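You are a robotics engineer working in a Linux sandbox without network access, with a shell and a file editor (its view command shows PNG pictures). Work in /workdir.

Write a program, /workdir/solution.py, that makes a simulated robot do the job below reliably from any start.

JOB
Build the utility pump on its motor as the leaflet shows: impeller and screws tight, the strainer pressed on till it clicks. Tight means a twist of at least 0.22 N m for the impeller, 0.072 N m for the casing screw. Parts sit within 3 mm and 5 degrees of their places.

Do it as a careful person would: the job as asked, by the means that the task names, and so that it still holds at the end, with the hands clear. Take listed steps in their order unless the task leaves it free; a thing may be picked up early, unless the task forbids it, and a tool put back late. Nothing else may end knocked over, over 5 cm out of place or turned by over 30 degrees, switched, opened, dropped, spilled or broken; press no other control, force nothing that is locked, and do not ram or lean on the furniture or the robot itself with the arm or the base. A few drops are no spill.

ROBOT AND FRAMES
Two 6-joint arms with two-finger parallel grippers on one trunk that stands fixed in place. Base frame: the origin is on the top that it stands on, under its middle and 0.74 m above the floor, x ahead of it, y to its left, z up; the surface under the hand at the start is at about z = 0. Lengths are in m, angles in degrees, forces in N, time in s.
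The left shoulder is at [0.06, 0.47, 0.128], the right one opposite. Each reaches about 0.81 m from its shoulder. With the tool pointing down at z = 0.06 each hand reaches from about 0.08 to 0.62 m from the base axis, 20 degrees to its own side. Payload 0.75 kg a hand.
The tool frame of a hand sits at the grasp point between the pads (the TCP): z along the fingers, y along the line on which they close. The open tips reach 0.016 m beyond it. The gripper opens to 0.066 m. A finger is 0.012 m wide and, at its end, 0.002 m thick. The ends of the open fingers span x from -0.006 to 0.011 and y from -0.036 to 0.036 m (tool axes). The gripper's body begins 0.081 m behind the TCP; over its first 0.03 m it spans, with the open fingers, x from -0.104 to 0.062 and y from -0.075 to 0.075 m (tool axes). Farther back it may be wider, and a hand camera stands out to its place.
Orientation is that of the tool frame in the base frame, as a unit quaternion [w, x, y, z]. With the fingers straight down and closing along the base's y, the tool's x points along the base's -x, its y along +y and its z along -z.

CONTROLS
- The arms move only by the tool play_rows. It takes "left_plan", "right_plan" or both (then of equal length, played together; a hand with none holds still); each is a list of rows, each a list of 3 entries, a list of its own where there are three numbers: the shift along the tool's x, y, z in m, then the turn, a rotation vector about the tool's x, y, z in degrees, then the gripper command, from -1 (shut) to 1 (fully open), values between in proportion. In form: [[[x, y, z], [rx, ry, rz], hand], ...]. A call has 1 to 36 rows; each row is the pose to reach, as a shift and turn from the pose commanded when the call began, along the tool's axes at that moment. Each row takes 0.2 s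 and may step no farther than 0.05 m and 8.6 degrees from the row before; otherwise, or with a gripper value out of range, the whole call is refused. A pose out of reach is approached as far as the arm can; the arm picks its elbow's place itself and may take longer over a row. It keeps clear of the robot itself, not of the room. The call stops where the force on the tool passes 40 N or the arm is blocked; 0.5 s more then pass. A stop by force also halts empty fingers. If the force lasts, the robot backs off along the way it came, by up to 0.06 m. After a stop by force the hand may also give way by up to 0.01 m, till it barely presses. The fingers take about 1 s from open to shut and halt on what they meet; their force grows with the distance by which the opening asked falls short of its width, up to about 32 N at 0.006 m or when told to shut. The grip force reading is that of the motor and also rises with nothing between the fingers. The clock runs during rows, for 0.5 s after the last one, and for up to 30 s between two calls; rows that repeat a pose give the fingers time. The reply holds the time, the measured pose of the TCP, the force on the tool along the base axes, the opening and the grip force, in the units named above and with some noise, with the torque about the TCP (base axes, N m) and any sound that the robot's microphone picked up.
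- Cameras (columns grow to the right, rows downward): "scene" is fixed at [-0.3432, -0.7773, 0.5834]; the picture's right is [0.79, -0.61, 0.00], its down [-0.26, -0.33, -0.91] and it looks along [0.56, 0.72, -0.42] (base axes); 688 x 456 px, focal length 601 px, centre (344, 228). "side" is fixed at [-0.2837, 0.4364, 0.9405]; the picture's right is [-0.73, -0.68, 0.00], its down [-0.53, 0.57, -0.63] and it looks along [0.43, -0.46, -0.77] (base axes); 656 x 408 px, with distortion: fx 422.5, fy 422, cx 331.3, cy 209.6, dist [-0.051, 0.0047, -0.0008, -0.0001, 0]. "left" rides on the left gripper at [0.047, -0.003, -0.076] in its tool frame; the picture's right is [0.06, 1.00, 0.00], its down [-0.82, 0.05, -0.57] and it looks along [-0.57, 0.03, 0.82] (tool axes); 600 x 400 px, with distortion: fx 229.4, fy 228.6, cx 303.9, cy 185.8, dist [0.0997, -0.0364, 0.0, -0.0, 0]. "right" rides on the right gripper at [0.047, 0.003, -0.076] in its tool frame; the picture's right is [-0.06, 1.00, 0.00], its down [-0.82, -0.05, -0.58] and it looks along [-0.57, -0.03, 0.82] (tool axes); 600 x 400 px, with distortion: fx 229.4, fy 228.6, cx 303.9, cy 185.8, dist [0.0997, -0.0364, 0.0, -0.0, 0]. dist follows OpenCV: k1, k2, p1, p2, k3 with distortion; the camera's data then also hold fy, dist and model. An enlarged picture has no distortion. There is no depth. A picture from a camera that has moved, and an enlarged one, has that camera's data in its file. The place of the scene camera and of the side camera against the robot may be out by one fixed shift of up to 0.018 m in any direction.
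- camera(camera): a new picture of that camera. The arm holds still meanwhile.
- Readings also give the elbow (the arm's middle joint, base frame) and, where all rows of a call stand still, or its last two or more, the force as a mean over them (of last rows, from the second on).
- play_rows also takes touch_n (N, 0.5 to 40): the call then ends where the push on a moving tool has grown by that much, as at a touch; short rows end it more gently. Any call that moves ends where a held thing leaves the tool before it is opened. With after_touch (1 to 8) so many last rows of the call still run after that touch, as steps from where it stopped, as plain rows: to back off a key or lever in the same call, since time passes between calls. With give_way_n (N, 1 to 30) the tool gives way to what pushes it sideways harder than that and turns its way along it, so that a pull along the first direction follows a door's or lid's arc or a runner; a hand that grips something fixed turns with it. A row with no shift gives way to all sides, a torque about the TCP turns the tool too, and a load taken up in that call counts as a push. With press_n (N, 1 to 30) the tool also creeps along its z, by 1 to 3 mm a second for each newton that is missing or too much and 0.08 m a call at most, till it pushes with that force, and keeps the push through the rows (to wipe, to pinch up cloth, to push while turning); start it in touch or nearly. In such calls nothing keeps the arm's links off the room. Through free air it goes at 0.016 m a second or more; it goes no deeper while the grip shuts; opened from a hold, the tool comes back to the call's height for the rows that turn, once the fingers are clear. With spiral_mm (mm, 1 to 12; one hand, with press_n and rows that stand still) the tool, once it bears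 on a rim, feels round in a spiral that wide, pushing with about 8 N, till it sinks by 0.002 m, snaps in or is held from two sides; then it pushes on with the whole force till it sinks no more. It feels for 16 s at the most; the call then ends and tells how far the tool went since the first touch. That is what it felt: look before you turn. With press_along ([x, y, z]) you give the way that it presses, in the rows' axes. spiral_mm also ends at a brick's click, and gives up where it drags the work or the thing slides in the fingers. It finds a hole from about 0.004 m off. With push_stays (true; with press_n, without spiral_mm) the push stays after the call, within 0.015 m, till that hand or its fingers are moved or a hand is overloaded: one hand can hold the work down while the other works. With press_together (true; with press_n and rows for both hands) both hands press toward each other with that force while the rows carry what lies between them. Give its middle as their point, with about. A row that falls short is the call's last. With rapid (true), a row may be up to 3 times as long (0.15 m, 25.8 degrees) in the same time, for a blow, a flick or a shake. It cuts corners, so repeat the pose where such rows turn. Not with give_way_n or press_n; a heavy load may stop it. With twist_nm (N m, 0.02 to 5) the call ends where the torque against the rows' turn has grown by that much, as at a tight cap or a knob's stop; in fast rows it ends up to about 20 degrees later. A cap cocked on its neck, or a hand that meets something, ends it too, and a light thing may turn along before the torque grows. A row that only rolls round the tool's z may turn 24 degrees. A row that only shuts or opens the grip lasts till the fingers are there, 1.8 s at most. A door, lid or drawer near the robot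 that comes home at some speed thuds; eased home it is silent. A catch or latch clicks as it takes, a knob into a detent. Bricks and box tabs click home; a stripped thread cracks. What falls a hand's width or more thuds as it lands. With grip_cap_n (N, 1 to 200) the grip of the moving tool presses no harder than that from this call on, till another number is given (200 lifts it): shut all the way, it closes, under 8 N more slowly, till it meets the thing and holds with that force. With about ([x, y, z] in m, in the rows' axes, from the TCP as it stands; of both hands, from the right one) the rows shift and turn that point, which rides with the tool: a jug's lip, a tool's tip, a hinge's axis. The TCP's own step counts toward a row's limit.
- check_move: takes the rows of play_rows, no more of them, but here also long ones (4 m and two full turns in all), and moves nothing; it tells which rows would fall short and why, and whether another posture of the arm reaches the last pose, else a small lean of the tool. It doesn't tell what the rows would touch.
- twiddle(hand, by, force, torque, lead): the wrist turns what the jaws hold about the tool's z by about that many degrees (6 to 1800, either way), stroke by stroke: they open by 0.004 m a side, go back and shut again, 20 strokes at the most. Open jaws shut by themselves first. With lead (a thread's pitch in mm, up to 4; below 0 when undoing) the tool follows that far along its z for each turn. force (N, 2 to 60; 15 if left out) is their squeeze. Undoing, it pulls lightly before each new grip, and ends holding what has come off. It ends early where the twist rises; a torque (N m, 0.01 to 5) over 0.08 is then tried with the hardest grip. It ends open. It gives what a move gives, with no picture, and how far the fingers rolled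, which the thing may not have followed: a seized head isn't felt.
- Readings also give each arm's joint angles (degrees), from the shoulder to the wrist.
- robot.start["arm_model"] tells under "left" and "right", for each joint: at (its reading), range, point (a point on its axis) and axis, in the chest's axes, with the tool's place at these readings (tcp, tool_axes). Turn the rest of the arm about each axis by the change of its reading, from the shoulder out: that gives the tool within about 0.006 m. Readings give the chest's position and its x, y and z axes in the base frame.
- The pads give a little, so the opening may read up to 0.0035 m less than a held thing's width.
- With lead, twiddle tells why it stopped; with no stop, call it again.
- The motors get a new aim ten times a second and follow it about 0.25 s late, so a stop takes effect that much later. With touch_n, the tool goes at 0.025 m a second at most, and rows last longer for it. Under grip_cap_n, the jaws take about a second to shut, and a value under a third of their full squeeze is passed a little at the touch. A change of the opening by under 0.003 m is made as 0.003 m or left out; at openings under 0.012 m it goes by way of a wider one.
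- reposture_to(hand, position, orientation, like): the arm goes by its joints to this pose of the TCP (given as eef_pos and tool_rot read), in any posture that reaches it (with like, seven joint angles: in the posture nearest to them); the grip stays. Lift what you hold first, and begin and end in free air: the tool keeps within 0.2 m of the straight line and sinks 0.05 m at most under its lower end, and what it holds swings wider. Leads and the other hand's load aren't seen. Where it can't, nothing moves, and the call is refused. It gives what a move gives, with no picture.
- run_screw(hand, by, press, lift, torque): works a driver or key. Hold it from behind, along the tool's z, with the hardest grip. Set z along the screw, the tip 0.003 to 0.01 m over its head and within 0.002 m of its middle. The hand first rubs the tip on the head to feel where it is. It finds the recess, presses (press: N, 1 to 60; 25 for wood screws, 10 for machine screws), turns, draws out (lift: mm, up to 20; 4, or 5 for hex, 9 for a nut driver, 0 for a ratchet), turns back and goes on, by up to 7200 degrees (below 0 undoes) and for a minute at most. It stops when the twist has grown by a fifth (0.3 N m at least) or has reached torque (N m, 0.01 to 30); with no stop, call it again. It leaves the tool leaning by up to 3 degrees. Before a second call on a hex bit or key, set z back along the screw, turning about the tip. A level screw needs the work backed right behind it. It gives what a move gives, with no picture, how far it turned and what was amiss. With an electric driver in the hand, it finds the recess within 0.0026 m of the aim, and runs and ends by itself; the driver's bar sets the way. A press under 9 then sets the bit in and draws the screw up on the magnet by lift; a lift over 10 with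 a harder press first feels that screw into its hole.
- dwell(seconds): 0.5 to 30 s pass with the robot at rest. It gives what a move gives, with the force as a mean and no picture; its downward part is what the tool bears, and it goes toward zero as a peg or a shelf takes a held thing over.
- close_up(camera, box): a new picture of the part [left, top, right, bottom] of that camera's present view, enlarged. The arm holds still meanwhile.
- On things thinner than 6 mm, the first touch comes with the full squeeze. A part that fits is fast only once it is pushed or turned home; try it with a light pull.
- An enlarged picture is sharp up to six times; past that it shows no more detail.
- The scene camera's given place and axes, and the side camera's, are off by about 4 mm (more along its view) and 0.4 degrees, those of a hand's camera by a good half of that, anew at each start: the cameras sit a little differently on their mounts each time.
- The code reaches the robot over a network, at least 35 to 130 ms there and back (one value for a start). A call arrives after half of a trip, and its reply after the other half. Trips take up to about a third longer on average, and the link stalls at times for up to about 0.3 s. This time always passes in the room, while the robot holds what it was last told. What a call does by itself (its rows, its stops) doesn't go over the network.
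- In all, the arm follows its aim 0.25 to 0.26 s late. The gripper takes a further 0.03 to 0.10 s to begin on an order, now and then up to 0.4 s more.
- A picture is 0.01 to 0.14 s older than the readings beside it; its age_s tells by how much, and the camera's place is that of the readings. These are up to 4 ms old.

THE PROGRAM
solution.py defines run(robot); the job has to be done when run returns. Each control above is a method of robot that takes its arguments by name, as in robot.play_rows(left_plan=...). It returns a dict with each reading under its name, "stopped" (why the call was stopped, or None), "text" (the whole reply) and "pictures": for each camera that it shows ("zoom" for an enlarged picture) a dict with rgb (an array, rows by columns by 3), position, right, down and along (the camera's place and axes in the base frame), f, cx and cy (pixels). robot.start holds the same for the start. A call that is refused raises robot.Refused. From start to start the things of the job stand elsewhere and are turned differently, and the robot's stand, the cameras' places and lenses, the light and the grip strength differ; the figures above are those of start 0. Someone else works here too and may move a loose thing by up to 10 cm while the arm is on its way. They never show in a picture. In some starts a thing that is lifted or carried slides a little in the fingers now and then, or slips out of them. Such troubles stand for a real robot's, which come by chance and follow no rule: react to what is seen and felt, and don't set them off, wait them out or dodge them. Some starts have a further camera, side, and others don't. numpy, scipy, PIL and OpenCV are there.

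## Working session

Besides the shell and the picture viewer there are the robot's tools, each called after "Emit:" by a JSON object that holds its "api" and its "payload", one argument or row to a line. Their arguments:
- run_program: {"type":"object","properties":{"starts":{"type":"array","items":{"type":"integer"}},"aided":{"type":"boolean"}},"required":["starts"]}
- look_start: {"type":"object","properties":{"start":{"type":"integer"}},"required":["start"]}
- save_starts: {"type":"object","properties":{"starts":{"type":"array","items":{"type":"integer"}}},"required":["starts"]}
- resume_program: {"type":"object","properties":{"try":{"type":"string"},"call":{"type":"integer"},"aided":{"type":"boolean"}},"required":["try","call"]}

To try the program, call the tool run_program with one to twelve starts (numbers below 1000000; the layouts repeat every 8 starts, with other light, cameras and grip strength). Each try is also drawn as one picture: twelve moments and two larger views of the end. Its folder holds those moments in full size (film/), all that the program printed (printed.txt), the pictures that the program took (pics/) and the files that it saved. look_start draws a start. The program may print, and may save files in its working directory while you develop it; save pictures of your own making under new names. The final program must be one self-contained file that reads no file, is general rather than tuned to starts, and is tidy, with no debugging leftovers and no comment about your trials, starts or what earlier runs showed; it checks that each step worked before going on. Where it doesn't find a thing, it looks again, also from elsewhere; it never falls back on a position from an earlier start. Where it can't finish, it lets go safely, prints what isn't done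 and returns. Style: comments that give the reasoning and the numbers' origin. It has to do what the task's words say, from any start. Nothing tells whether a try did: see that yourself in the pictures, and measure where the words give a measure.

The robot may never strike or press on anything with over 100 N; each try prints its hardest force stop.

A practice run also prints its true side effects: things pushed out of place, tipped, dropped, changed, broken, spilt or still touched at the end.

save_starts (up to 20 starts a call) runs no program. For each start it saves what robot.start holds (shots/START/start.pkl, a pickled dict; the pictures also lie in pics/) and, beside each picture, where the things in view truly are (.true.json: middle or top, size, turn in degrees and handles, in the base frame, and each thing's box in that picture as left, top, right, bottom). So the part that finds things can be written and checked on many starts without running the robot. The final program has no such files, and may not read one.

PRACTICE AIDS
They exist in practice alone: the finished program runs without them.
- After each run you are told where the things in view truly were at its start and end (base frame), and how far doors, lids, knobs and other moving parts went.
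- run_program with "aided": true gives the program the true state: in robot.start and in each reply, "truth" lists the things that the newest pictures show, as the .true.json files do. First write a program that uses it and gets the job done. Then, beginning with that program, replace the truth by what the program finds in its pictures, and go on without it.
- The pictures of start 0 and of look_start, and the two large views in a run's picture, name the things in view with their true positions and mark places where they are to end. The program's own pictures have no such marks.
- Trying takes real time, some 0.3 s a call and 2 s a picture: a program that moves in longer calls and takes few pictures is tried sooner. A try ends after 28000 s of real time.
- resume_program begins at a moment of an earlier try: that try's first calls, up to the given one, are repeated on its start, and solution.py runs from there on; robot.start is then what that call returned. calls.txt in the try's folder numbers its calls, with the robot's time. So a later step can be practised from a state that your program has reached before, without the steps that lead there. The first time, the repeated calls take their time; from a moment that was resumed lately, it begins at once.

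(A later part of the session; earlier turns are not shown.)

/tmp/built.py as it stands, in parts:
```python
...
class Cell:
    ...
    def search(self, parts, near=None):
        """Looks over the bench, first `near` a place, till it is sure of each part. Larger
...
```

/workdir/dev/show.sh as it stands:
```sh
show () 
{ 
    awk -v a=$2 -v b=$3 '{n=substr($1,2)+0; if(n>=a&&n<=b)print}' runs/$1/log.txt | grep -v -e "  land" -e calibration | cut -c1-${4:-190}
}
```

```bash
cd /workdir; cat src/f_hands.py
```

```text
from e_cell import *  # BUILD-DROP


# ---------------------------------------------------------------------------------------
# Taking, carrying and setting down
# ---------------------------------------------------------------------------------------

PAD = np.array([3.5, 0, 12]) * MM  # the middle of the pads' last 8 mm, in the tool's frame
TIP_CORNERS = np.array([(8.8, 0, 16), (-0.8, 0, 15.7)]) * MM
HOVER = 40 * MM  # how far over its grasp the hand first looks at a part
ASKEW = leeway(5, 3, 4, 4)  # for a part that doesn't lie on the level bench


class Grip:
    """How a part is taken, in mm and degrees.

    tips    the finger tips' height above its foot
    width   its width between the pads; they open by `spare` more
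    aside   how far beside its axis the hand is
    turns   the headings that it allows, from the part's own; any, if there are none
    leans   how far the hand may lean
    rolls   the wrist is to turn it, so it has to lie on the tool's axis
    """

    def __init__(self, tips, width, spare=22, aside=0, turns=(), leans=(0, 8, 16, 24, 32), rolls=False):
        self.tips, self.width, self.aside = tips * MM, width * MM, aside * MM
        self.opening, self.turns = min((width + spare) * MM, OPENING), np.array(turns)
        self.pad, self.leans = (np.zeros(3), (0,)) if rolls else (PAD, leans)


GRIPS = {
    SEAT: Grip(5, 22),
    SEAL: Grip(5, 19),
    IMPELLER: Grip(1.5, 56, rolls=True),
    # By its wall, clear of the rails. The wall has 24 facets, each as wide as a finger, which
    # can wedge in one and not come free; so the finger goes across the corner between two.
    GASKET: Grip(-4, 5.6, spare=10, aside=46.2, turns=[side + off for side in (0, 90, 180, 270) for off in (-7.5, 7.5)]),
    CASING: Grip(38, 37.6),  # by its neck
    SCREW: Grip(42, 9, spare=15),  # by its head, so high that the tips stay above the ear
    DRIVER: Grip(71, 33.3, turns=(0, 180), rolls=True),  # by the flats, where the handle is widest
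    STAND: Grip(24, 60, turns=(0, 90, 180, 270)),  # the driver then just fits under the hand
    STRAINER: Grip(8, 52),
}


class Load:
    """A part in a hand: its pose in the tool's frame, and the place that it came from."""

    def __init__(self, part, held, origin, opening):
        self.part, self.held, self.origin, self.opening = part, held, origin, opening
        self.score = 1.0  # how well its outline has fitted in the hand
        self.hole = 0.0  # where along its holder it stood, if in one
        self.riders = {}  # what stands in it, with poses in its frame


def grip_pose(point, heading, lean=0.0, pad=PAD):
    """The hand with its pads on the upright line through a point, and its tips at its height."""
    result = hand_pose((0, 0, 0), heading, lean)
    result[:3, 3] = point - np.r_[carry(result, pad)[:2], carry(result, TIP_CORNERS)[:, 2].min()]
    return result


def facing(held, foot, heading):
    """The upright pose at `foot` of a round part whose hand is to have a given heading."""
    turned = hand_pose((0, 0, 0), heading) @ held
    return pose(swing(turned[:3, 2], UP) @ turned[:3, :3], foot)


def tilt(place):
    return angle_between(place[:3, 2] * np.sign(place[2, 2]), UP)


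def as_gripped(part, place):
    """A tilted part's place, set upright about the height at which it is gripped."""
    rise = shift(z=GRIPS[part].tips if part in GRIPS else 0)
    return upright(place @ rise) @ inverse(rise)


def leanings(driver):
    """The places of the driver if it leans on its stand's rim, as it may by up to 9 degrees."""
    rim = shift(z=STAND.height - DRIVER.rests)
    return [upright(driver @ rim) @ pose(spin(polar(np.radians(lean), toward))) @ inverse(rim)
            for lean, step in ((4, 60), (8, 30)) for toward in range(0, 360, step)]


def slipped(tool, held, slides, swings, cants=(0,)):
    """The places of a load that has slid down its axis (mm), swung along the pads or canted between them."""
    return [tool @ shift(*PAD) @ pose(spin(np.radians([cant, swung, 0]))) @ shift(*-PAD) @ held @ shift(z=-slide * MM)
            for slide in slides for swung in swings for cant in cants]


def fit_load(picture, tool, load, screens):
    """Fits a load where it last sat, and at other places too if that is in doubt."""
    part, masked, spread = load.part, picture.masked, leeway(2, 3, 3, 3)
    if part.stands_in:  # the fingers' mask would cover most of a head or a handle
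        picture.masked = 0 * masked
    if part is SCREW:
        # A highlight makes its shank look thinner, and so farther, than it is. Its
        # distance is better known from its head, which can't move across the pads.
        spread = spread + pinned(UP * SHANK, unit(np.cross(load.held[1, :3], UP)))
    seen = other = locate(picture, part.shape, [tool @ load.held], 0, spread, screens)
    if part is SCREW:
        guesses = slipped(tool, inverse(tool) @ seen.place, range(-3, 6), range(-8, 9))
        if seen.score < 0.4:
            guesses += slipped(tool, load.held, (-2, 0, 2, 4), range(-8, 9, 2), (-7, -5, -3, -1.5, 1.5, 3, 5, 7))
        other = locate(picture, part.shape, guesses, 0.1 * MM, spread, screens, level=False)
    elif seen.score < 0.9 * load.score:
        if part.stands_in:
            guesses = slipped(tool, load.held, (0, -3, 3, -6), sorted(np.arange(-9, 9.1, 1.5), key=abs))
        else:
            turns = sorted(range(-20, 21, 5), key=abs) if part in (IMPELLER, CASING) else (0,)
            guesses = [place @ turn_z(turn) for place in slipped(tool, load.held, (0, -3, 3, -6), (0,)) for turn in turns]
        other = locate(picture, part.shape, guesses, 5 * MM, spread, screens, level=False)
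        load.score = other.score
    picture.masked = masked
    return other if other.merit() > 1.05 * seen.merit() else seen


class Hands(Cell):
    def __init__(self, robot):
        super().__init__(robot)
        self.grasp = None  # the latest one, as (part, arm, lean, turn)
        self.spoilt = []  # grasps that were followed by trouble

    # ----- taking

    def find(self, part):
        """Where a part is; if that isn't known, it is looked for, first where it last was."""
        if part not in self.places:
            if part is SCREW:
                self.find_screw()
            else:
                self.search([part], next((place for missed, place in self.misses[::-1] if missed is part), None))
        if part not in self.places:
            raise Trouble(f"the {part.name} is nowhere to be seen")
        return self.places[part]

    def forget(self, part):
        self.misses.append((part, self.places.pop(part)))

    def find_screw(self):
        """Looks into each of the holder's holes in turn."""
        for _ in range(3):
            holder = self.find(HOLDER)
            arm = self.nearest_first(holder)[0]
            self.look_at(arm, carry(holder, UP * HOLDER.height), 0.22)
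            if not self.look_again(arm, HOLDER, 0.02):
                continue
            holder = self.places[HOLDER]
            for x in HOLDER_HOLES:
                self.places[SCREW] = upright(holder) @ shift(x * MM, 0, SCREW.rests)
                if self.look_again(arm, SCREW, 4 * MM):
                    return
            self.forget(HOLDER)  # with no screw in it, it may be some other block

    def look_again(self, arm, part, reach):
        """Measures a part's place anew, or forgets that place if the part isn't there."""
        place, holder = self.places[part], part.stands_in
        picture = arm.snap(*part.spots(place, reach))
        screens = self.screens(arm) + [(other.shape, at) for other, at in self.places.items() if other.stands_in is part]
        if holder:
            screens.append((holder.shape, self.places.get(holder, shift(*place[:2, 3]))))
        spread = leeway(3, 1, 2, 3) if holder else ASKEW if place[2, 3] > MOTOR.rests / 2 else leeway(5, 3, 0.5, 3)
        seen = locate(picture, part.shape, [place], reach, spread, screens)
        if part is CASING:  # its round body would fit at any turn
            seen = fit_turn(picture, part, seen, spread)
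        if part is DRIVER and seen.score < SURE:
            seen = max(seen, locate(picture, part.shape, leanings(place), reach, spread, screens), key=Fit.merit)
        if seen.score < FAIR:
            self.forget(part)
            return False
        self.places[part] = seen.place if holder else as_gripped(part, seen.place)
        return True

    def grasps(self, part, destination):
        """Ways to take a part, as (arm, lean, turn, the part's pose in the hand), best first.

        A hand that leans outward reaches farther, but an upright one grips better. The
        same grasp has to reach the destination too, and should be unlike any that failed.
        """
        place, grip, choices = upright(self.places[part]), GRIPS[part], []
        point = place[:3, 3] + UP * grip.tips
        if part is GASKET and place[2, 3] < part.rests / 2:  # off its rails, the tips have to stay above the bench
            point[2] = place[2, 3] + 0.5 * MM
        for arm in self.arms:
            outward = arm.outward(point)
            turns = wrap(bearing(place[:3, 0]) - outward + grip.turns) if len(grip.turns) else range(-160, 161, 20)
            for lean, turn in ((lean, turn) for lean in grip.leans for turn in turns):
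                heading = outward + turn
                grasp = grip_pose(point + polar(grip.aside, heading + 90), heading, lean, grip.pad)
                held = inverse(grasp) @ place
                poses = [grasp, shift(z=HOVER) @ grasp]
                if destination is not None:
                    foot = destination[:3, 3]
                    keeps_turn = part in (CASING, STAND)
                    poses.append((destination if keeps_turn else facing(held, foot, arm.outward(foot))) @ inverse(held))
                room = min(arm.room(each) for each in poses)
                on_bench = poses[::2] if part is STAND else poses[:1]
                if room > 1 and self.clearance(arm, on_bench, grip.opening, (part, part.stands_in)) > 4 * MM:
                    alike = sum(int(old[2] == lean) + int(abs(old[3] - turn) < 15) for old in self.spoilt if old[:2] == (part, arm))
                    cost = (lean + abs(turn) / 10 + 3 * max(0, 12 - room) + 5 * alike
                            + 10 * apart(grasp, shift(*arm.chain.shoulder)))
                    choices.append((cost, arm, lean, turn, held))
        return [choice[1:] for choice in sorted(choices, key=lambda choice: choice[0])]

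    def approach(self, part, destination):
        """Brings an open hand to 12 mm above its grasp, or tells that the part has gone."""
        self.find(part)
        for arm, lean, turn, held in self.grasps(part, destination):
            try:
                self.travel(arm, [shift(z=HOVER) @ self.places[part] @ inverse(held)], GRIPS[part].opening, HOVER)
                self.grasp = part, arm, lean, turn
                break
            except NoWay:
                continue
        else:
            del self.places[part]  # it is to be looked for anew, in case it lies elsewhere
            raise Trouble(f"neither arm can get at the {part.name}")
        log("approach", part.name, arm.name, "lean %.0f" % tilt(held), "turn %.0f" % arm.rolled)  # BUILD-DROP
        within = 0.6 * MM if part.stands_in else 1 * MM
        for look in range(4):
            if not self.look_again(arm, part, 5 * MM if look or part is SCREW else 20 * MM):
                return None
            above = shift(z=12 * MM) @ self.places[part] @ inverse(held)
            if angle_between(above[:3, 0], arm.tool[:3, 0]) > 20:  # turned so far, it needs another grasp
                return None
            if look and np.linalg.norm((carry(arm.tool, PAD) - carry(above, PAD))[:2]) < 1.5 * within:
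                break
            arm.land(above, PAD, within)
        return arm, held

    def take(self, part, destination=None):
        """Takes a part up, with whichever arm suits, and tells which that is."""
        for _ in range(4):
            found = self.approach(part, destination)
            if found:
                break
        else:
            raise Trouble(f"the {part.name} is never where it was seen")
        arm, held = found
        place, holder = self.places[part], part.stands_in
        if arm.sink_to((place @ inverse(held))[2, 3]) > 2.5 * MM:
            raise Trouble(f"the fingers came down on the {part.name}")
        arm.shut()
        log("shut %.1f" % (arm.opening / MM), gap(place @ inverse(held), arm.tool)[:3] / MM, arm.force)  # BUILD-DROP
        if not -3.5 * MM < arm.opening - GRIPS[part].width < 2 * MM:  # the pads give that much
            arm.open_to(GRIPS[part].opening)
            raise Trouble(f"the fingers didn't shut on the {part.name} as they should")
        # The fingers centre the part; along the pads it stays where it was.
        actual = inverse(arm.tool) @ place
        actual[1, 3] = held[1, 3]
        arm.load = Load(part, actual, self.places.pop(part), arm.opening)
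        arm.load.riders = {other: inverse(place) @ self.places.pop(other) for other in list(self.places) if other.stands_in is part}
        if holder is STAND:
            self.see_stand(arm, place)
        if holder is HOLDER:
            along = carry(inverse(self.places[HOLDER]), place[:3, 3])[0]
            arm.load.hole = min(HOLDER_HOLES, key=lambda x: abs(x * MM - along)) * MM
        if not (arm.rise(holder.height + 12 * MM, 4 * MM) if holder else arm.rise(30 * MM)):
            raise Trouble(f"the {part.name} didn't come up freely")
        if holder:
            self.read_load(arm)
        return arm

    def see_stand(self, arm, driver):
        """Notes the place of the stand under the driver, which is to go back into it."""
        guess = shift(*driver[:2, 3], driver[2, 3] - DRIVER.rests)
        self.places[STAND] = upright(locate(
            arm.snap(*STAND.spots(guess)), STAND.shape, [guess @ turn_z(turn) for turn in STAND.turns],
            3 * MM, leeway(1, 1, 0.3, 4), [(DRIVER.shape, driver)]).place)

    # ----- carrying

    def carrying(self, arm):
        """Tells whether the fingers still have their load."""
        if arm.load and arm.opening < 0.6 * arm.load.opening:
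            self.misses.append((arm.load.part, arm.tool @ arm.load.held))
            arm.load = None
        return arm.load is not None

    def loaded_arm(self):
        return next((arm for arm in self.arms if self.carrying(arm)), None)

    def read_load(self, arm, picture=None, screens=()):
        """Measures how the load sits in the fingers, where it may have slid or swung."""
        part, load = arm.load.part, arm.load
        if not self.carrying(arm):
            raise Trouble(f"the {part.name} has slipped out of the fingers")
        seen = fit_load(picture or arm.snap(*part.spots(arm.tool @ load.held)), arm.tool, load, screens)
        if seen.score < (0.2 if part is SCREW else FAIR):  # a bright shank may not stand out from the bench
            raise Trouble(f"the {part.name} doesn't show in the fingers as it should")
        load.held = inverse(arm.tool) @ seen.place
        log("held", part.name, "%.2f" % seen.score, load.held[:3, 3] / MM, np.degrees(load.held[:2, 2]), "open %.1f" % (arm.opening / MM))  # BUILD-DROP

    def line_up(self, arm, target, heights, look):
        """Brings the load over a target pose, to one height after another. In between,
        `look(target)` measures both the load and the target anew, and returns the latter."""
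        def hand(height):
            return shift(z=height) @ target @ inverse(arm.load.held)

        self.travel(arm, [arm.within_reach(hand(heights[0]))])
        for count, height in enumerate(heights[1:] + heights[-1:] * 3):
            target = look(target)
            log("line up", (arm.tool @ arm.load.held - target)[:3, 3] / MM)  # BUILD-DROP
            if count >= len(heights) - 1 and apart(arm.tool @ arm.load.held, target) < 0.7 * MM:
                break
            arm.land(hand(height), arm.load.held[:3, 3], 0.5 * MM if height == heights[-1] else 1.5 * MM)
        return target

    # ----- setting down

    def press(self, arm, home, point, most, least=10):
        """Pushes a point of the hand down to where it is in the pose `home`, or until a click.

        The aim runs 6 mm ahead of the hand. Whenever that stalls, the arm is strained by
        5 N more: up to `least` once it is home, and up to `most` before. If it stalls more
        than 2 mm out of line, it has met a rim, and force would only wedge the part.
        """
        floor, force, before = carry(home, point)[2], 0, np.inf
        arm.clicked = False
        for _ in range(24):
            ahead = max(carry(arm.tool, point)[2] - 6 * MM - floor, 0)
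            joints = arm.joints_for(shift(z=ahead) @ home, arm.joints)
            if not arm.glide(joints + arm.lead(joints) + arm.strain(joints, -UP * force, point), 3) or arm.clicked:
                break
            height = carry(arm.tool, point)[2]
            log("  push", force, (carry(arm.tool, point) - carry(home, point)) / MM, arm.force)  # BUILD-DROP
            if before - height < 2.5 * MM:
                if force == 0 and apart(arm.tool @ shift(*point), home @ shift(*point)) > 2 * MM:
                    break
                if force >= (least if height < floor + 1 * MM else most):
                    break
                force += 5
            before = height
        # Without its strain the hand won't lurch when the fingers open.
        joints = arm.joints_for(shift(z=carry(arm.tool, point)[2] - floor) @ home, arm.joints)
        arm.glide(joints + arm.lead(joints, 0.0), 3)

    def let_go(self, arm, opening=None):
        part, arm.load = arm.load.part, None
        arm.open_to(opening or GRIPS[part].opening)
        arm.rise(HOVER)

    def lower_into(self, arm, shape, place, mouth, depth, heading=None):
        """Lowers the tip of a screw or the driver into a hole. The hole's `mouth` is a point
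        of a shape that shows in the same pictures as the tip, so that errors of the camera's
        pose cancel. Returns that shape's place."""
        part = arm.load.part

        def look(target):
            nonlocal place
            picture = arm.snap(*part.spots(arm.tool @ arm.load.held), (carry(place, mouth), 25 * MM))
            self.read_load(arm, picture)
            seen = locate(picture, shape, [place], 5 * MM, leeway(2, 0.1, 0.3, 1), [(part.shape, arm.tool @ arm.load.held)])
            if seen.score < FAIR:
                raise Trouble(f"the hole for the {part.name} doesn't show")
            place = upright(seen.place)
            return pose(target[:3, :3], carry(place, mouth))

        target = (pose(upright(arm.load.origin)[:3, :3], carry(place, mouth)) if heading is None
                  else facing(arm.load.held, carry(place, mouth), heading))
        for _ in range(3):
            target = self.line_up(arm, target, (40 * MM, 15 * MM, 6 * MM), look)
            short = arm.sink_to(target[2, 3] - 6 * MM, arm.load.held[:3, 3])
            # A tip that meets the rim may push the part up in the fingers instead of stopping them.
            self.read_load(arm, screens=[(shape, place)])
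            miss = (arm.tool @ arm.load.held - target)[:3, 3]
            log("lowered", miss / MM, "%.1f" % (short / MM), arm.force)  # BUILD-DROP
            # With its tip hidden, the part's lean is known to 4 degrees only.
            if miss[2] < -3.5 * MM and np.linalg.norm(miss[:2]) < 5 * MM:
                short = arm.sink_to(target[2, 3] - depth, arm.load.held[:3, 3])
                log("sunk", (arm.tool @ arm.load.held - target)[:3, 3] / MM, "%.1f" % (short / MM), arm.force)  # BUILD-DROP
                if depth - short > min(2 / 3 * depth, 12 * MM):  # from there on, the hole guides it
                    return place
            arm.rise(target[2, 3] + 15 * MM - (arm.tool @ arm.load.held)[2, 3], 4 * MM)
        raise Trouble(f"the {part.name} doesn't go into its hole")

    def set_down(self, arm, place):
        load = arm.load
        self.travel(arm, [shift(z=HOVER) @ place @ inverse(load.held)])
        arm.come_down(place @ inverse(load.held), PAD, 8 * MM)
        if self.carrying(arm):
            self.places[load.part] = place
            self.places.update({other: place @ at for other, at in load.riders.items()})
            self.let_go(arm)

    def put_back(self, arm):
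        """Returns the load to where it was taken from, turned as it was."""
        part, origin, holder = arm.load.part, arm.load.origin, arm.load.part.stands_in
        if holder is None:
            return self.set_down(arm, origin)
        mouth = np.array([arm.load.hole, 0, holder.height])
        for _ in range(3):  # the holder may have been moved meanwhile
            origin[:2, 3] = carry(self.find(holder), mouth)[:2]
            self.travel(arm, [arm.within_reach(shift(z=0.07) @ origin @ inverse(arm.load.held))])
            if self.look_again(arm, holder, 20 * MM):
                break
        # 14 mm up the driver's bit, its shank may catch on the rim; let go before that, it finds its own way.
        depth = 11 * MM if part is DRIVER else holder.height - part.rests - 2 * MM
        origin[:2, 3] = carry(self.lower_into(arm, holder.shape, self.find(holder), mouth, depth), mouth)[:2]
        self.places[part] = origin
        self.let_go(arm)

    def lay_down(self):
        """The last resort for a load: onto the bench, at the clearest of some spots."""
        arm = self.loaded_arm()
        if arm:
            held = arm.load.held
            spots = [np.array([x, y * arm.side, 0]) for x in (0.1, 0.16, 0.22) for y in (0.15, 0.2, 0.25, 0.3, 0.4, 0.5)]
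            self.set_down(arm, max((facing(held, spot, arm.outward(spot)) for spot in spots), key=lambda place: (
                arm.room(place @ inverse(held)) > 3, self.clearance(arm, [place @ inverse(held)]))))

    def push_with_tips(self, arm, point, heading, opening, most, least=10):
        """Pushes on a point with the finger tips, from straight above."""
        tips = TIP_CORNERS.mean(0)
        home = grip_pose(point, heading, 0, tips)
        self.travel(arm, [shift(z=height) @ home for height in (45 * MM, 65 * MM)], opening)
        arm.land(shift(z=15 * MM) @ home, tips, 0.8 * MM)
        self.press(arm, home, tips, most, least)
        arm.rise(HOVER + 5 * MM)
```

```bash
cd /workdir; source dev/show.sh; show 073_start106 359 445 150 | head -90
```

```text
[359 469s]     locate 0.64 732 [0.11 0.13 0.53] [ 0.43 -0.09 -0.49]
[359 469s]     locate 0.71 223 [ 0.01 -0.04  0.1 ] [ 0.01 -0.    0.  ]
[359 469s]     locate 0.41 220 [0.01 0.02 0.01] [-0.01  0.01 -0.02]
[359 469s]     locate 0.34 210 [0.04 0.02 0.02] [ 0.01 -0.01 -0.07]
[359 469s]     locate 0.26 291 [-0.09 -0.06  0.02] [-0.01 -0.01 -0.11]
[359 469s]     locate 0.08 301 [ 0.02 -0.2   0.02] [0.   0.   0.53]
[359 469s]     locate 0.64 732 [-0.01  0.03 -0.1 ] [-0.01  0.   -0.  ]
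[359 469s] on motor casing 0.64 [0.11 0.13 0.53] [ 0.43 -0.09 -0.49] high 0.9
[359 469s] CHECKPOINT s5 call 359
[359 469s] === STEP 6 put the first screw in cpu 51
[362 473s]     locate 0.58 442 [ 1.69 -1.8  -0.89] [-0.58 -0.52  0.24]
[363 473s]     locate 0.58 215 [-0.74  0.24  1.22] [ 0.1  -0.04  0.  ]
[365 477s] approach screw right lean 16 turn -1
[366 477s]     locate 0.70 296 [0.01 0.03 0.64] [-0.22 -0.21  0.  ]
[371 484s]     locate 0.66 291 [-0.09  0.02 -0.1 ] [-0.32 -0.2   0.  ]
[374 488s] shut 7.8 [0.02 0.19 0.1 ] [0.94 1.21 5.53]
[376 491s]     locate 0.66 525 [ 0.37 -0.78  0.02] [-0.83 -0.55  0.31]
[376 491s]     locate 0.66 523 [-5.67  3.13 -2.81] [3.93 7.09 0.09]
[376 491s] held screw 0.66 [15.58 -0.51 57.62] [-14.69   0.65] open 7.8
[379 496s]     locate 0.32 386 [-0.1  -0.53  0.01] [-0.64  0.11  0.05]
[379 496s]     locate 0.35 377 [ 0.42  0.32 -3.64] [ 0.5  -0.09  0.1 ]
[379 496s] held screw 0.35 [ 8.81 -0.55 59.53] [-6.8   0.78] open 7.8
[379 496s]     locate 0.53 183 [-0.03 -0.57 -0.01] [0.03 0.11 0.  ]
[379 496s] line up [-1.35  5.5  48.87]
[379 496s] TROUBLE put the first screw in the right arm can't reach [0.18 0.08 0.21]
[384 502s]     locate 0.41 599 [-1.36  0.51 -0.08] [ 0.72  1.7  -0.  ]
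[384 502s]     locate 0.75 607 [-10.37   6.07  -1.19] [ 7.29 12.38  0.21]
[384 502s] held screw 0.75 [15.57 -0.47 57.97] [-14.84   0.61] open 7.8
[384 502s]     locate 0.48 288 [-0.01 -0.08 -0.  ] [ 0.02  0.08 -0.  ]
[384 502s] line up [-10.03 -47.75  44.75]
[387 507s]     locate 0.50 455 [-0.01 -0.04  0.03] [-0.06  0.03  0.63]
[387 507s]     locate 0.51 448 [-5.75  3.28 -2.58] [3.97 6.95 0.15]
[387 507s] held screw 0.50 [15.56 -0.51 57.95] [-14.84   0.68] open 7.8
[387 507s]     locate 0.48 241 [-0.15 -0.53 -0.01] [-0.01  0.29 -0.  ]
[387 507s] line up [ 0.17  0.65 16.12]
[390 511s]     locate 0.56 472 [-0.01  0.06 -0.02] [ 0.09  0.   -0.  ]
[390 511s]     locate 0.56 472 [-5.75  3.27 -2.57] [3.96 6.95 0.08]
[390 511s] held screw 0.56 [15.6  -0.45 57.96] [-14.89   0.6 ] open 7.8
[390 511s]     locate 0.42 252 [-0.22 -0.13 -0.  ] [0.01 0.16 0.  ]
[390 511s] line up [-0.16  0.41  6.88]
[393 514s]     locate 0.48 403 [ 0.31 -0.44  0.03] [-0.55 -0.41  0.  ]
[393 514s]     locate 0.47 478 [-3.82  2.02 -2.87] [2.53 4.59 1.63]
[393 514s] held screw 0.47 [12.87 -0.82 58.6 ] [-11.59   1.02] open 7.8
[393 514s] lowered [-0.7   2.2  -5.27] 0.7 [ 5.7 20.8  6.6]
[400 522s] sunk [  0.04   2.62 -39.85] 1.3 [ 5.5 18.2  5.6]
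[403 526s]     locate 0.65 247 [ 0.37  0.42 -0.36] [-0.   -0.11  0.  ]
[403 526s] screw 0 0.65 [0.37 0.42] head 44.63
[403 526s] CHECKPOINT s6 call 403
[403 526s] === STEP 7 put the second screw in cpu 59
[406 529s]     locate 0.55 402 [-0.27 -0.93  0.3 ] [-2.46 -0.19 -0.  ]
[407 529s]     locate 0.10 211 [-0.19  2.65  0.15] [ 1.44 -0.82 -0.  ]
[408 529s]     locate 0.79 233 [-0.25  1.26  1.7 ] [-0.26 -0.44 -0.  ]
[412 540s] approach screw left lean 16 turn 1
[413 540s]     locate 0.66 292 [-0.64  1.08  0.3 ] [ 0.87  1.18 -0.  ]
[416 544s]     locate 0.62 287 [ 0.77 -0.46 -0.45] [-0.02 -0.19 -0.  ]
[420 549s] shut 7.8 [ 1.46 -0.85  3.8 ] [1.   4.9  1.65]
[422 552s]     locate 0.55 519 [-0.93 -0.23  0.84] [-0.24  1.1  -3.  ]
[422 552s]     locate 0.56 517 [ 4.8  -3.26 -2.96] [-4.41 -6.85 -2.59]
[422 552s] held screw 0.55 [14.2   0.74 53.04] [-14.99  -1.02] open 7.8
[425 556s]     locate 0.57 384 [ 0.35  0.12 -0.08] [ 0.24 -0.5   0.  ]
[425 556s]     locate 0.57 386 [ 4.97 -3.37 -2.38] [-4.42 -6.51 -0.09]
[425 556s] held screw 0.57 [14.43  0.45 53.07] [-15.26  -0.54] open 7.8
[425 556s]     locate 0.50 197 [-0.07 -0.36  0.  ] [ 0.   -0.07  0.  ]
[425 556s] line up [-1.27 -0.65 41.92]
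[427 559s]     locate 0.59 449 [ 0.01  0.06 -0.02] [ 0.05  0.01 -0.  ]
[427 559s]     locate 0.59 449 [ 4.9  -3.32 -2.64] [-4.49 -6.62 -0.07]
[427 559s] held screw 0.59 [14.41  0.4  53.1 ] [-15.23  -0.5 ] open 7.8
[427 559s]     locate 0.49 252 [ 0.39 -0.43  0.01] [ 0.06 -0.13  0.  ]
[427 559s] line up [-1.2   0.37 14.1 ]
[431 566s]     locate 0.64 466 [ 0.08 -0.06 -0.01] [-0.09 -0.09  0.  ]
[431 566s]     locate 0.64 462 [ 4.83 -3.28 -2.9 ] [-4.56 -6.75 -0.07]
[431 566s] held screw 0.64 [14.51  0.4  53.09] [-15.35  -0.53] open 7.8
[431 566s]     locate 0.41 256 [-0.03 -0.44  0.02] [ 0.1   0.08 -0.  ]
[431 566s] line up [-0.09  0.05  5.79]
[434 569s]     locate 0.57 376 [ 0.14 -0.09 -0.05] [-0.13 -0.18 -0.  ]
[434 569s]     locate 0.58 375 [ 4.85 -3.28 -2.88] [-4.55 -6.74 -0.07]
[434 569s] held screw 0.57 [14.69  0.4  53.09] [-15.56  -0.53] open 7.8
[434 569s] lowered [-0.9   0.84 -6.17] -0.1 [-0.2 -1.4  4.3]
[438 574s] sunk [ -0.31   0.07 -36.57] 4.6 [ 1.4  1.7 14.2]
[440 577s] play_rows ['heard: thud']
[441 577s]     locate 0.10 248 [-1.89  2.35 -0.18] [ 0.01 -0.03  0.  ]
[441 577s] screw 1 0.10 [-1.91  2.33] head 44.84
[441 577s] TROUBLE put the second screw in a screw doesn't show in its ear
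```

View /workdir/runs/073_start106/film.png

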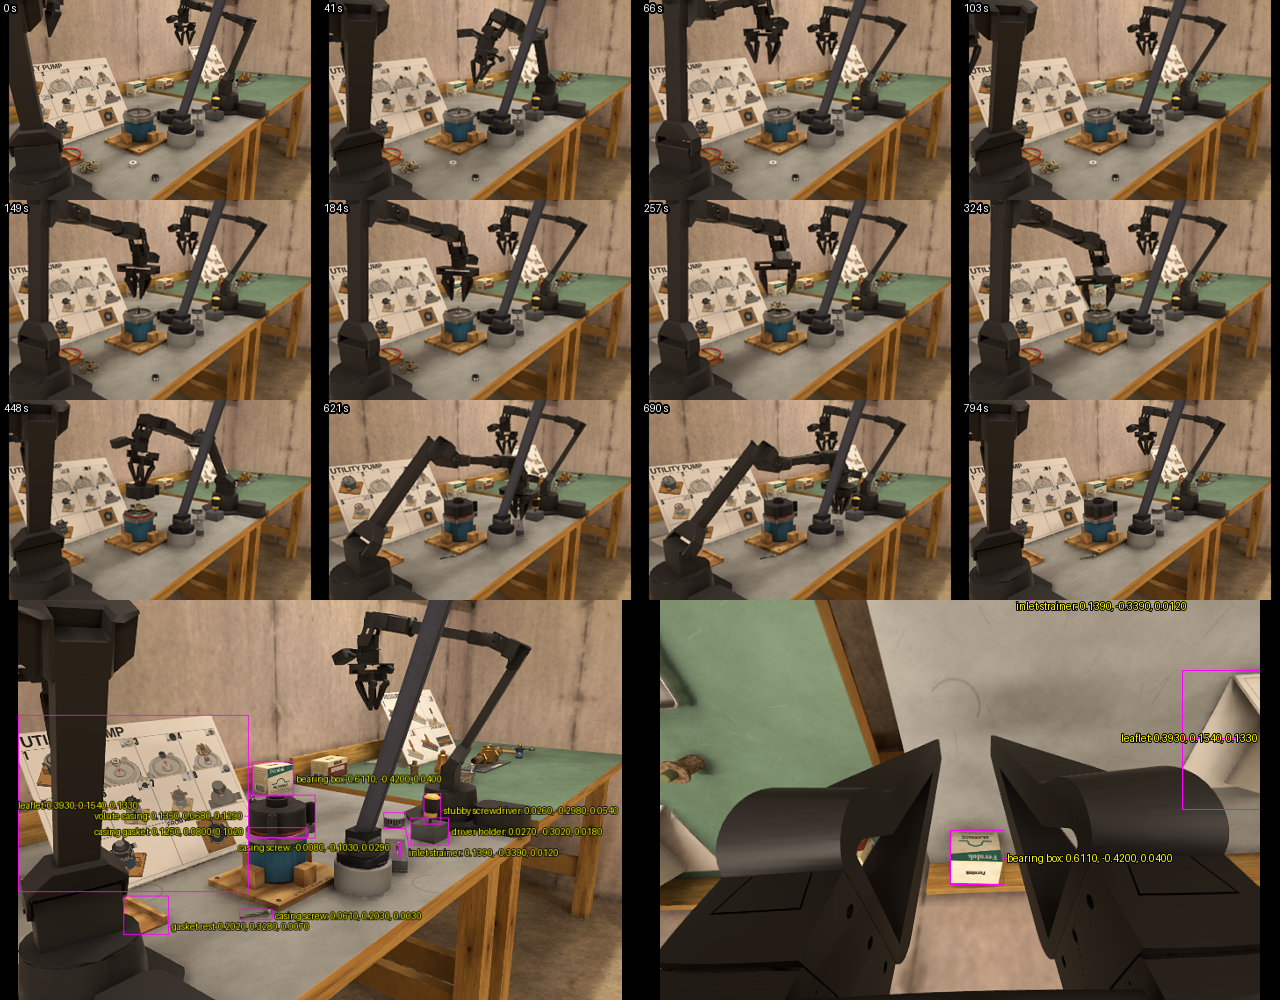

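```bash
cd /workdir; cat > dev/screwstat.py <<'E'
import sys,re,glob
for d in sorted(glob.glob('/workdir/runs/%s_*'%sys.argv[1])):
    out=[];step=-1;cur=''
    for l in open(d+'/log.txt'):
        m=re.search(r'=== STEP (\d+)',l)
        if m: step=int(m.group(1))
        if step not in(6,7,8): continue
        nums=lambda s:[float(x) for x in re.findall(r'-?\d+\.?\d*',s)]
        if 'approach screw' in l: cur=l.split('approach screw ')[1].split()[0][0]+l.split('lean ')[1].split()[0]
        if '] shut' in l: cur+=' g%.1f'%nums(l.split('shut')[1])[3]
        if 'held screw' in l: h=nums(l.split('held screw')[1])
        if '] sunk' in l:
            n=nums(l.split('sunk')[1]); out.append(cur+' z%.0f s%.1f/%.1f f%.0f'%(h[3],n[2],n[3],n[6])); cur=''
    print(d[-3:],' | '.join(out))
E
python3 dev/screwstat.py 073; sed -n '/def sink_to/,/def rise/p' src/c_arm.py | head -70
```

```text
100 r8 g0.7 z58 s-39.6/1.6 f6 | r16 g1.7 z57 s-39.1/2.1 f7 | r0 g1.7 z57 s-39.4/1.8 f5
101 l0 g0.1 z58 s-39.1/2.1 f14 | l0 g0.1 z58 s-39.4/1.8 f7 | l0 g1.0 z58 s-39.7/1.5 f15
102 r8 g1.0 z58 s-39.1/2.1 f6 | r16 g0.6 z57 s-39.6/1.6 f5 | r0 g0.8 z57 s-39.4/1.8 f5
103 r8 g0.8 z57 s-38.9/2.3 f5 | r16 g1.0 z57 s-39.0/2.2 f5 | r0 g0.6 z57 s-39.0/2.3 f9
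104 r8 g0.7 z61 s-40.4/0.8 f3 | r16 g1.4 z56 s-40.0/1.2 f5 | r0 g-0.2 z58 s-39.5/1.7 f5
105 r8 g-0.0 z59 s-40.0/1.2 f2 | r16 g0.7 z57 s-40.1/1.1 f5 | r0 g1.0 z57 s-39.4/1.8 f7
106 r16 g0.1 z59 s-39.9/1.3 f6 | l16 g3.8 z53 s-36.6/4.6 f14 | l8 g1.0 z57 s-17.1/0.9 f7 | r24 g0.3 z55 s-18.2/-0.2 f4
107 r8 g0.4 z59 s-39.5/1.7 f5 | r16 g1.1 z56 s-39.8/1.4 f5 | r0 g1.6 z57 s-39.8/1.4 f6
108 r8 g0.9 z58 s-39.8/1.4 f5 | r16 g0.9 z57 s-40.5/0.7 f4 | r0 g0.7 z57 s-38.9/2.3 f8
109 l0 g0.6 z58 s-40.0/1.2 f14 | l0 g0.4 z58 s-39.5/1.7 f8 | l0 g2.1 z56 s-39.5/1.7 f15
110 r8 g0.9 z57 s-39.7/1.5 f4 | r16 g1.3 z58 s-40.1/1.1 f5 | r0 g0.1 z58 s-39.7/1.5 f8
111 r8 g0.1 z59 s-39.9/1.3 f6 | r16 g0.2 z58 s-39.0/2.2 f6 | r0 g1.2 z57 s-39.3/1.9 f5
    def sink_to(self, height, point=(0, 0, 0)):
        """Lowers a point of the hand to a height, step by step, and tells how far it stays
        short. The arm gives 1 mm per newton, and friction alone may hold it 4 mm back; a
        hand that lags by more and doesn't get on has met something."""
        left = expected = carry(self.tool, point)[2] - height
        for _ in range(14):
            left, before = carry(self.tool, point)[2] - height, left
            lag = left - expected
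            if left < 0.7 * MM or lag > (4 * MM if before - left < 1 * MM else 8 * MM):
                break
            step = left if left < 3 * MM else min(left - 1.5 * MM, 11 * MM if lag < 4 * MM else 3 * MM)
            expected -= step
            if not self.sink(step, 4 * MM):
                break
        return carry(self.tool, point)[2] - height

    def rise(self, height, pace=12 * MM):
```

```bash
cd /workdir; source dev/show.sh; show 073_start106 442 640 140 | grep -v -e locate | head -70
```

```text
[454 595s] check_move ["left hand would fall short: row 16, 17, 18, 19, 20, 21, 22, 23, 24, 25, 26 (row 16: the arm would meet the robot's b
[455 595s] check_move ["left hand would fall short: row 18, 19, 20, 21, 22, 23, 24, 25, 26, 27, 28, 29 (row 18: the arm would meet the robot
[456 595s] check_move ["left hand would fall short: row 21, 22, 23, 24, 25, 26, 27, 28, 29, 30, 31, 32 (row 21: the arm would meet the robot
[457 595s] check_move ["left hand would fall short: row 14, 15, 16, 17, 18, 19 (row 14: the arm would meet the robot's body; short by 0.019 
[458 595s] check_move ["left hand would fall short: row 15, 16, 17, 18, 19, 20 (row 15: the arm would meet the robot's body; short by 0.018 
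[459 595s] check_move ["left hand would fall short: row 23, 24 (row 23: the arm would meet the robot's body; short by 0.022 m and 0.0 degree
[460 595s] check_move ["left hand would fall short: row 25, 26, 27 (row 25: the arm would meet the robot's body; short by 0.021 m and 0.0 de
[461 595s] check_move ["left hand would fall short: row 17, 18, 19, 20, 21, 22, 23, 24, 25, 26, 27, 28, 29 (row 17: the arm would meet the r
[462 595s] check_move ["left hand would fall short: row 27, 28, 29, 30 (row 27: the arm would meet the robot's body; short by 0.004 m and 0.
[463 595s] check_move ["left hand would fall short: row 29, 30, 31, 32 (row 29: the arm would meet the robot's body; short by 0.005 m and 0.
[464 595s] check_move ["left hand would fall short: row 19, 20, 21, 22, 23, 24, 25, 26, 27, 28, 29 (row 19: the arm would meet the robot's b
[465 595s] check_move ["left hand would fall short: row 22, 23, 24, 25, 26, 27, 28, 29, 30, 31, 32 (row 22: the arm would meet the robot's b
[466 595s] check_move ["left hand would fall short: row 26, 27, 28, 29, 30, 31, 32, 33, 34, 35 (row 26: the arm would meet the robot's body;
[467 595s] check_move ["left hand would fall short: row 15, 16, 17, 18, 19, 20 (row 15: the arm would meet the robot's body; short by 0.019 
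[468 595s] check_move ["left hand would fall short: row 16, 17, 18, 19, 20, 21 (row 16: the arm would meet the robot's body; short by 0.015 
[469 595s] check_move ["left hand would fall short: row 17, 18, 19, 20, 21, 22, 23, 24, 25, 26 (row 17: the arm would meet the robot's body;
[470 595s] check_move ["left hand would fall short: row 19, 20, 21, 22, 23, 24, 25, 26, 27, 28 (row 19: the arm would meet the robot's body;
[471 595s] check_move ["left hand would fall short: row 20, 21, 22, 23, 24, 25, 26, 27, 28, 29 (row 20: the arm would meet the robot's body;
[472 595s] check_move ["left hand would fall short: row 19, 20, 21, 22, 23, 24, 25, 26, 27, 28, 29 (row 19: the arm would meet the robot's b
[473 595s] check_move ["left hand would fall short: row 21, 22, 23, 24, 25, 26, 27, 28, 29, 30 (row 21: the arm would meet the robot's body;
[474 595s] check_move ["left hand would fall short: row 16, 17, 18, 19, 20, 21, 22, 23, 24, 25, 26 (row 16: the arm would meet the robot's b
[475 595s] check_move ["left hand would fall short: row 17, 18, 19, 20, 21, 22, 23, 24, 25, 26, 27, 28 (row 17: the arm would meet the robot
[476 595s] check_move ["left hand would fall short: row 18, 19, 20, 21, 22, 23, 24, 25, 26, 27, 28, 29 (row 18: the arm would meet the robot
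[477 595s] check_move ["left hand would fall short: row 23, 24, 25, 26, 27, 28, 29, 30, 31, 32, 33, 34 (row 23: the arm would meet the robot
[479 609s] approach screw left lean 8 turn 1
[488 622s] play_rows ["left hand out of reach, approached as far as the arm can: row 3 (row 3: the arm would meet the robot's body; short by
[489 623s] play_rows ["left hand out of reach, approached as far as the arm can: row 1 (row 1: the arm would meet the robot's body; short by
[489 623s] TROUBLE put the second screw in the fingers came down on the screw
[494 630s] approach screw left lean 8 turn 22
[515 660s] shut 7.8 [-1.22 -0.97  0.97] [ 0.44 -2.17  4.93]
[517 662s] held screw 0.62 [10.62  0.84 57.05] [-7.31 -1.15] open 7.8
[518 662s] check_move ["left hand would fall short: row 3, 4, 5, 6, 7, 8, 9, 10, 11, 12, 13, 14, 15 (row 3: the arm would meet the robot's b
[519 662s] check_move ["left hand would fall short: row 3, 4, 5, 6, 7, 8, 9, 10, 11, 12, 13, 14, 15, 16 (row 3: the arm would meet the robot
[520 662s] check_move ["left hand would fall short: row 2, 3, 4, 5, 6, 7, 8, 9, 10, 11, 12, 13, 14, 15, 16, 17 (row 2: the arm would meet th
[521 662s] check_move ["left hand would fall short: row 3, 4, 5, 6, 7, 8, 9, 10, 11, 12, 13, 14, 15, 16, 17, 18, 19, 20 (row 3: the arm woul
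[522 662s] check_move ["left hand would fall short: row 3, 4, 5, 6, 7, 8, 9, 10, 11, 12, 13, 14, 15, 16, 17, 18, 19, 20, 21, 22, 23, 24 (row
[522 662s] TROUBLE put the second screw in the left arm finds no clear way
[530 671s] held screw 0.55 [10.42  0.8  57.1 ] [-7.07 -1.15] open 7.8
[530 671s] line up [-1.62 -0.94 48.35]
[533 676s] held screw 0.64 [10.49  0.78 57.1 ] [-7.16 -1.1 ] open 7.8
[533 676s] line up [-1.26 -0.3  16.58]
[535 679s] held screw 0.57 [10.68  0.75 57.13] [-7.41 -1.09] open 7.8
[535 679s] line up [0.25 0.21 6.19]
[538 682s] held screw 0.50 [10.64  0.78 57.15] [-7.37 -1.13] open 7.8
[538 682s] lowered [ 0.06  1.01 -5.32] 0.7 [ 0.2 -0.8  2. ]
[542 686s] sunk [ -0.2   -1.12 -17.08] 0.9 [-0.4 -3.7  7.3]
[545 689s] check_move ["left hand would fall short: row 3, 4, 5, 6, 7, 8, 9, 10, 11, 12 (row 3: the arm would meet the robot's body; short b
[546 689s] check_move ["left hand would fall short: row 4, 5, 6, 7, 8, 9, 10, 11, 12, 13, 14 (row 4: the arm would meet the robot's body; sh
[547 689s] check_move ["left hand would fall short: row 5, 6, 7, 8, 9, 10, 11, 12, 13, 14, 15, 16 (row 5: the arm would meet the robot's bod
[548 689s] check_move ["left hand would fall short: row 3, 4, 5, 6, 7, 8, 9, 10, 11, 12, 13, 14, 15, 16, 17, 18, 19 (row 3: the arm would me
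[549 689s] check_move ["left hand would fall short: row 5 (row 5: the arm would meet the robot's body; short by 0.024 m and 0.0 degrees; ano
[550 689s] check_move ["left hand would fall short: row 5 (row 5: the arm would meet the robot's body; short by 0.024 m and 0.0 degrees; ano
[551 689s] check_move ["left hand would fall short: row 2, 3, 4, 5, 6, 7, 8, 9, 10, 11, 12 (row 2: the arm would meet the robot's body; shor
[552 689s] check_move ["left hand would fall short: row 4, 5, 6, 7, 8, 9, 10, 11, 12, 13, 14, 15 (row 4: the arm would meet the robot's body
[553 689s] check_move ["left hand would fall short: row 5, 6, 7, 8, 9, 10, 11, 12, 13, 14, 15, 16 (row 5: the arm would meet the robot's bod
[554 689s] check_move ["left hand would fall short: row 3, 4, 5, 6, 7, 8, 9, 10, 11, 12, 13, 14, 15, 16, 17, 18, 19 (row 3: the arm would me
[555 689s] check_move ["left hand would fall short: row 5 (row 5: the arm would meet the robot's body; short by 0.024 m and 0.0 degrees; ano
[556 689s] check_move ["left hand would fall short: row 5 (row 5: the arm would meet the robot's body; short by 0.024 m and 0.0 degrees; ano
[557 689s] check_move ["left hand would fall short: row 2, 3, 4, 5, 6, 7, 8, 9, 10, 11, 12, 13 (row 2: the arm would meet the robot's body; 
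[558 689s] check_move ["left hand would fall short: row 4, 5, 6, 7, 8, 9, 10, 11, 12, 13, 14, 15 (row 4: the arm would meet the robot's body
[559 689s] check_move ["left hand would fall short: row 5, 6, 7, 8, 9, 10, 11, 12, 13, 14, 15, 16, 17 (row 5: the arm would meet the robot's
[560 689s] check_move ["left hand would fall short: row 3, 4, 5, 6, 7, 8, 9, 10, 11, 12, 13, 14, 15, 16, 17, 18, 19 (row 3: the arm would me
[561 689s] check_move ["left hand would fall short: row 5 (row 5: the arm would meet the robot's body; short by 0.024 m and 0.0 degrees; ano
[562 689s] check_move ["left hand would fall short: row 5 (row 5: the arm would meet the robot's body; short by 0.024 m and 0.0 degrees; ano
[563 689s] check_move ["left hand would fall short: row 3, 4, 5, 6, 7, 8, 9, 10, 11, 12, 13, 14, 15 (row 3: the arm would meet the robot's b
[564 689s] check_move ["left hand would fall short: row 4, 5, 6, 7, 8, 9, 10, 11, 12, 13, 14, 15, 16 (row 4: the arm would meet the robot's 
[565 689s] check_move ["left hand would fall short: row 4, 5, 6, 7, 8, 9, 10, 11, 12, 13, 14, 15, 16, 17, 18, 19 (row 4: the arm would meet 
[566 689s] check_move ["left hand would fall short: row 5, 6, 7, 8, 9, 10, 11, 12, 13, 14, 15, 16, 17, 18, 19, 20, 21 (row 5: the arm would 
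[567 689s] check_move ["left hand would fall short: row 5 (row 5: the arm would meet the robot's body; short by 0.024 m and 0.0 degrees; ano
[567 689s] TROUBLE put the second screw in the left arm finds no clear way
```

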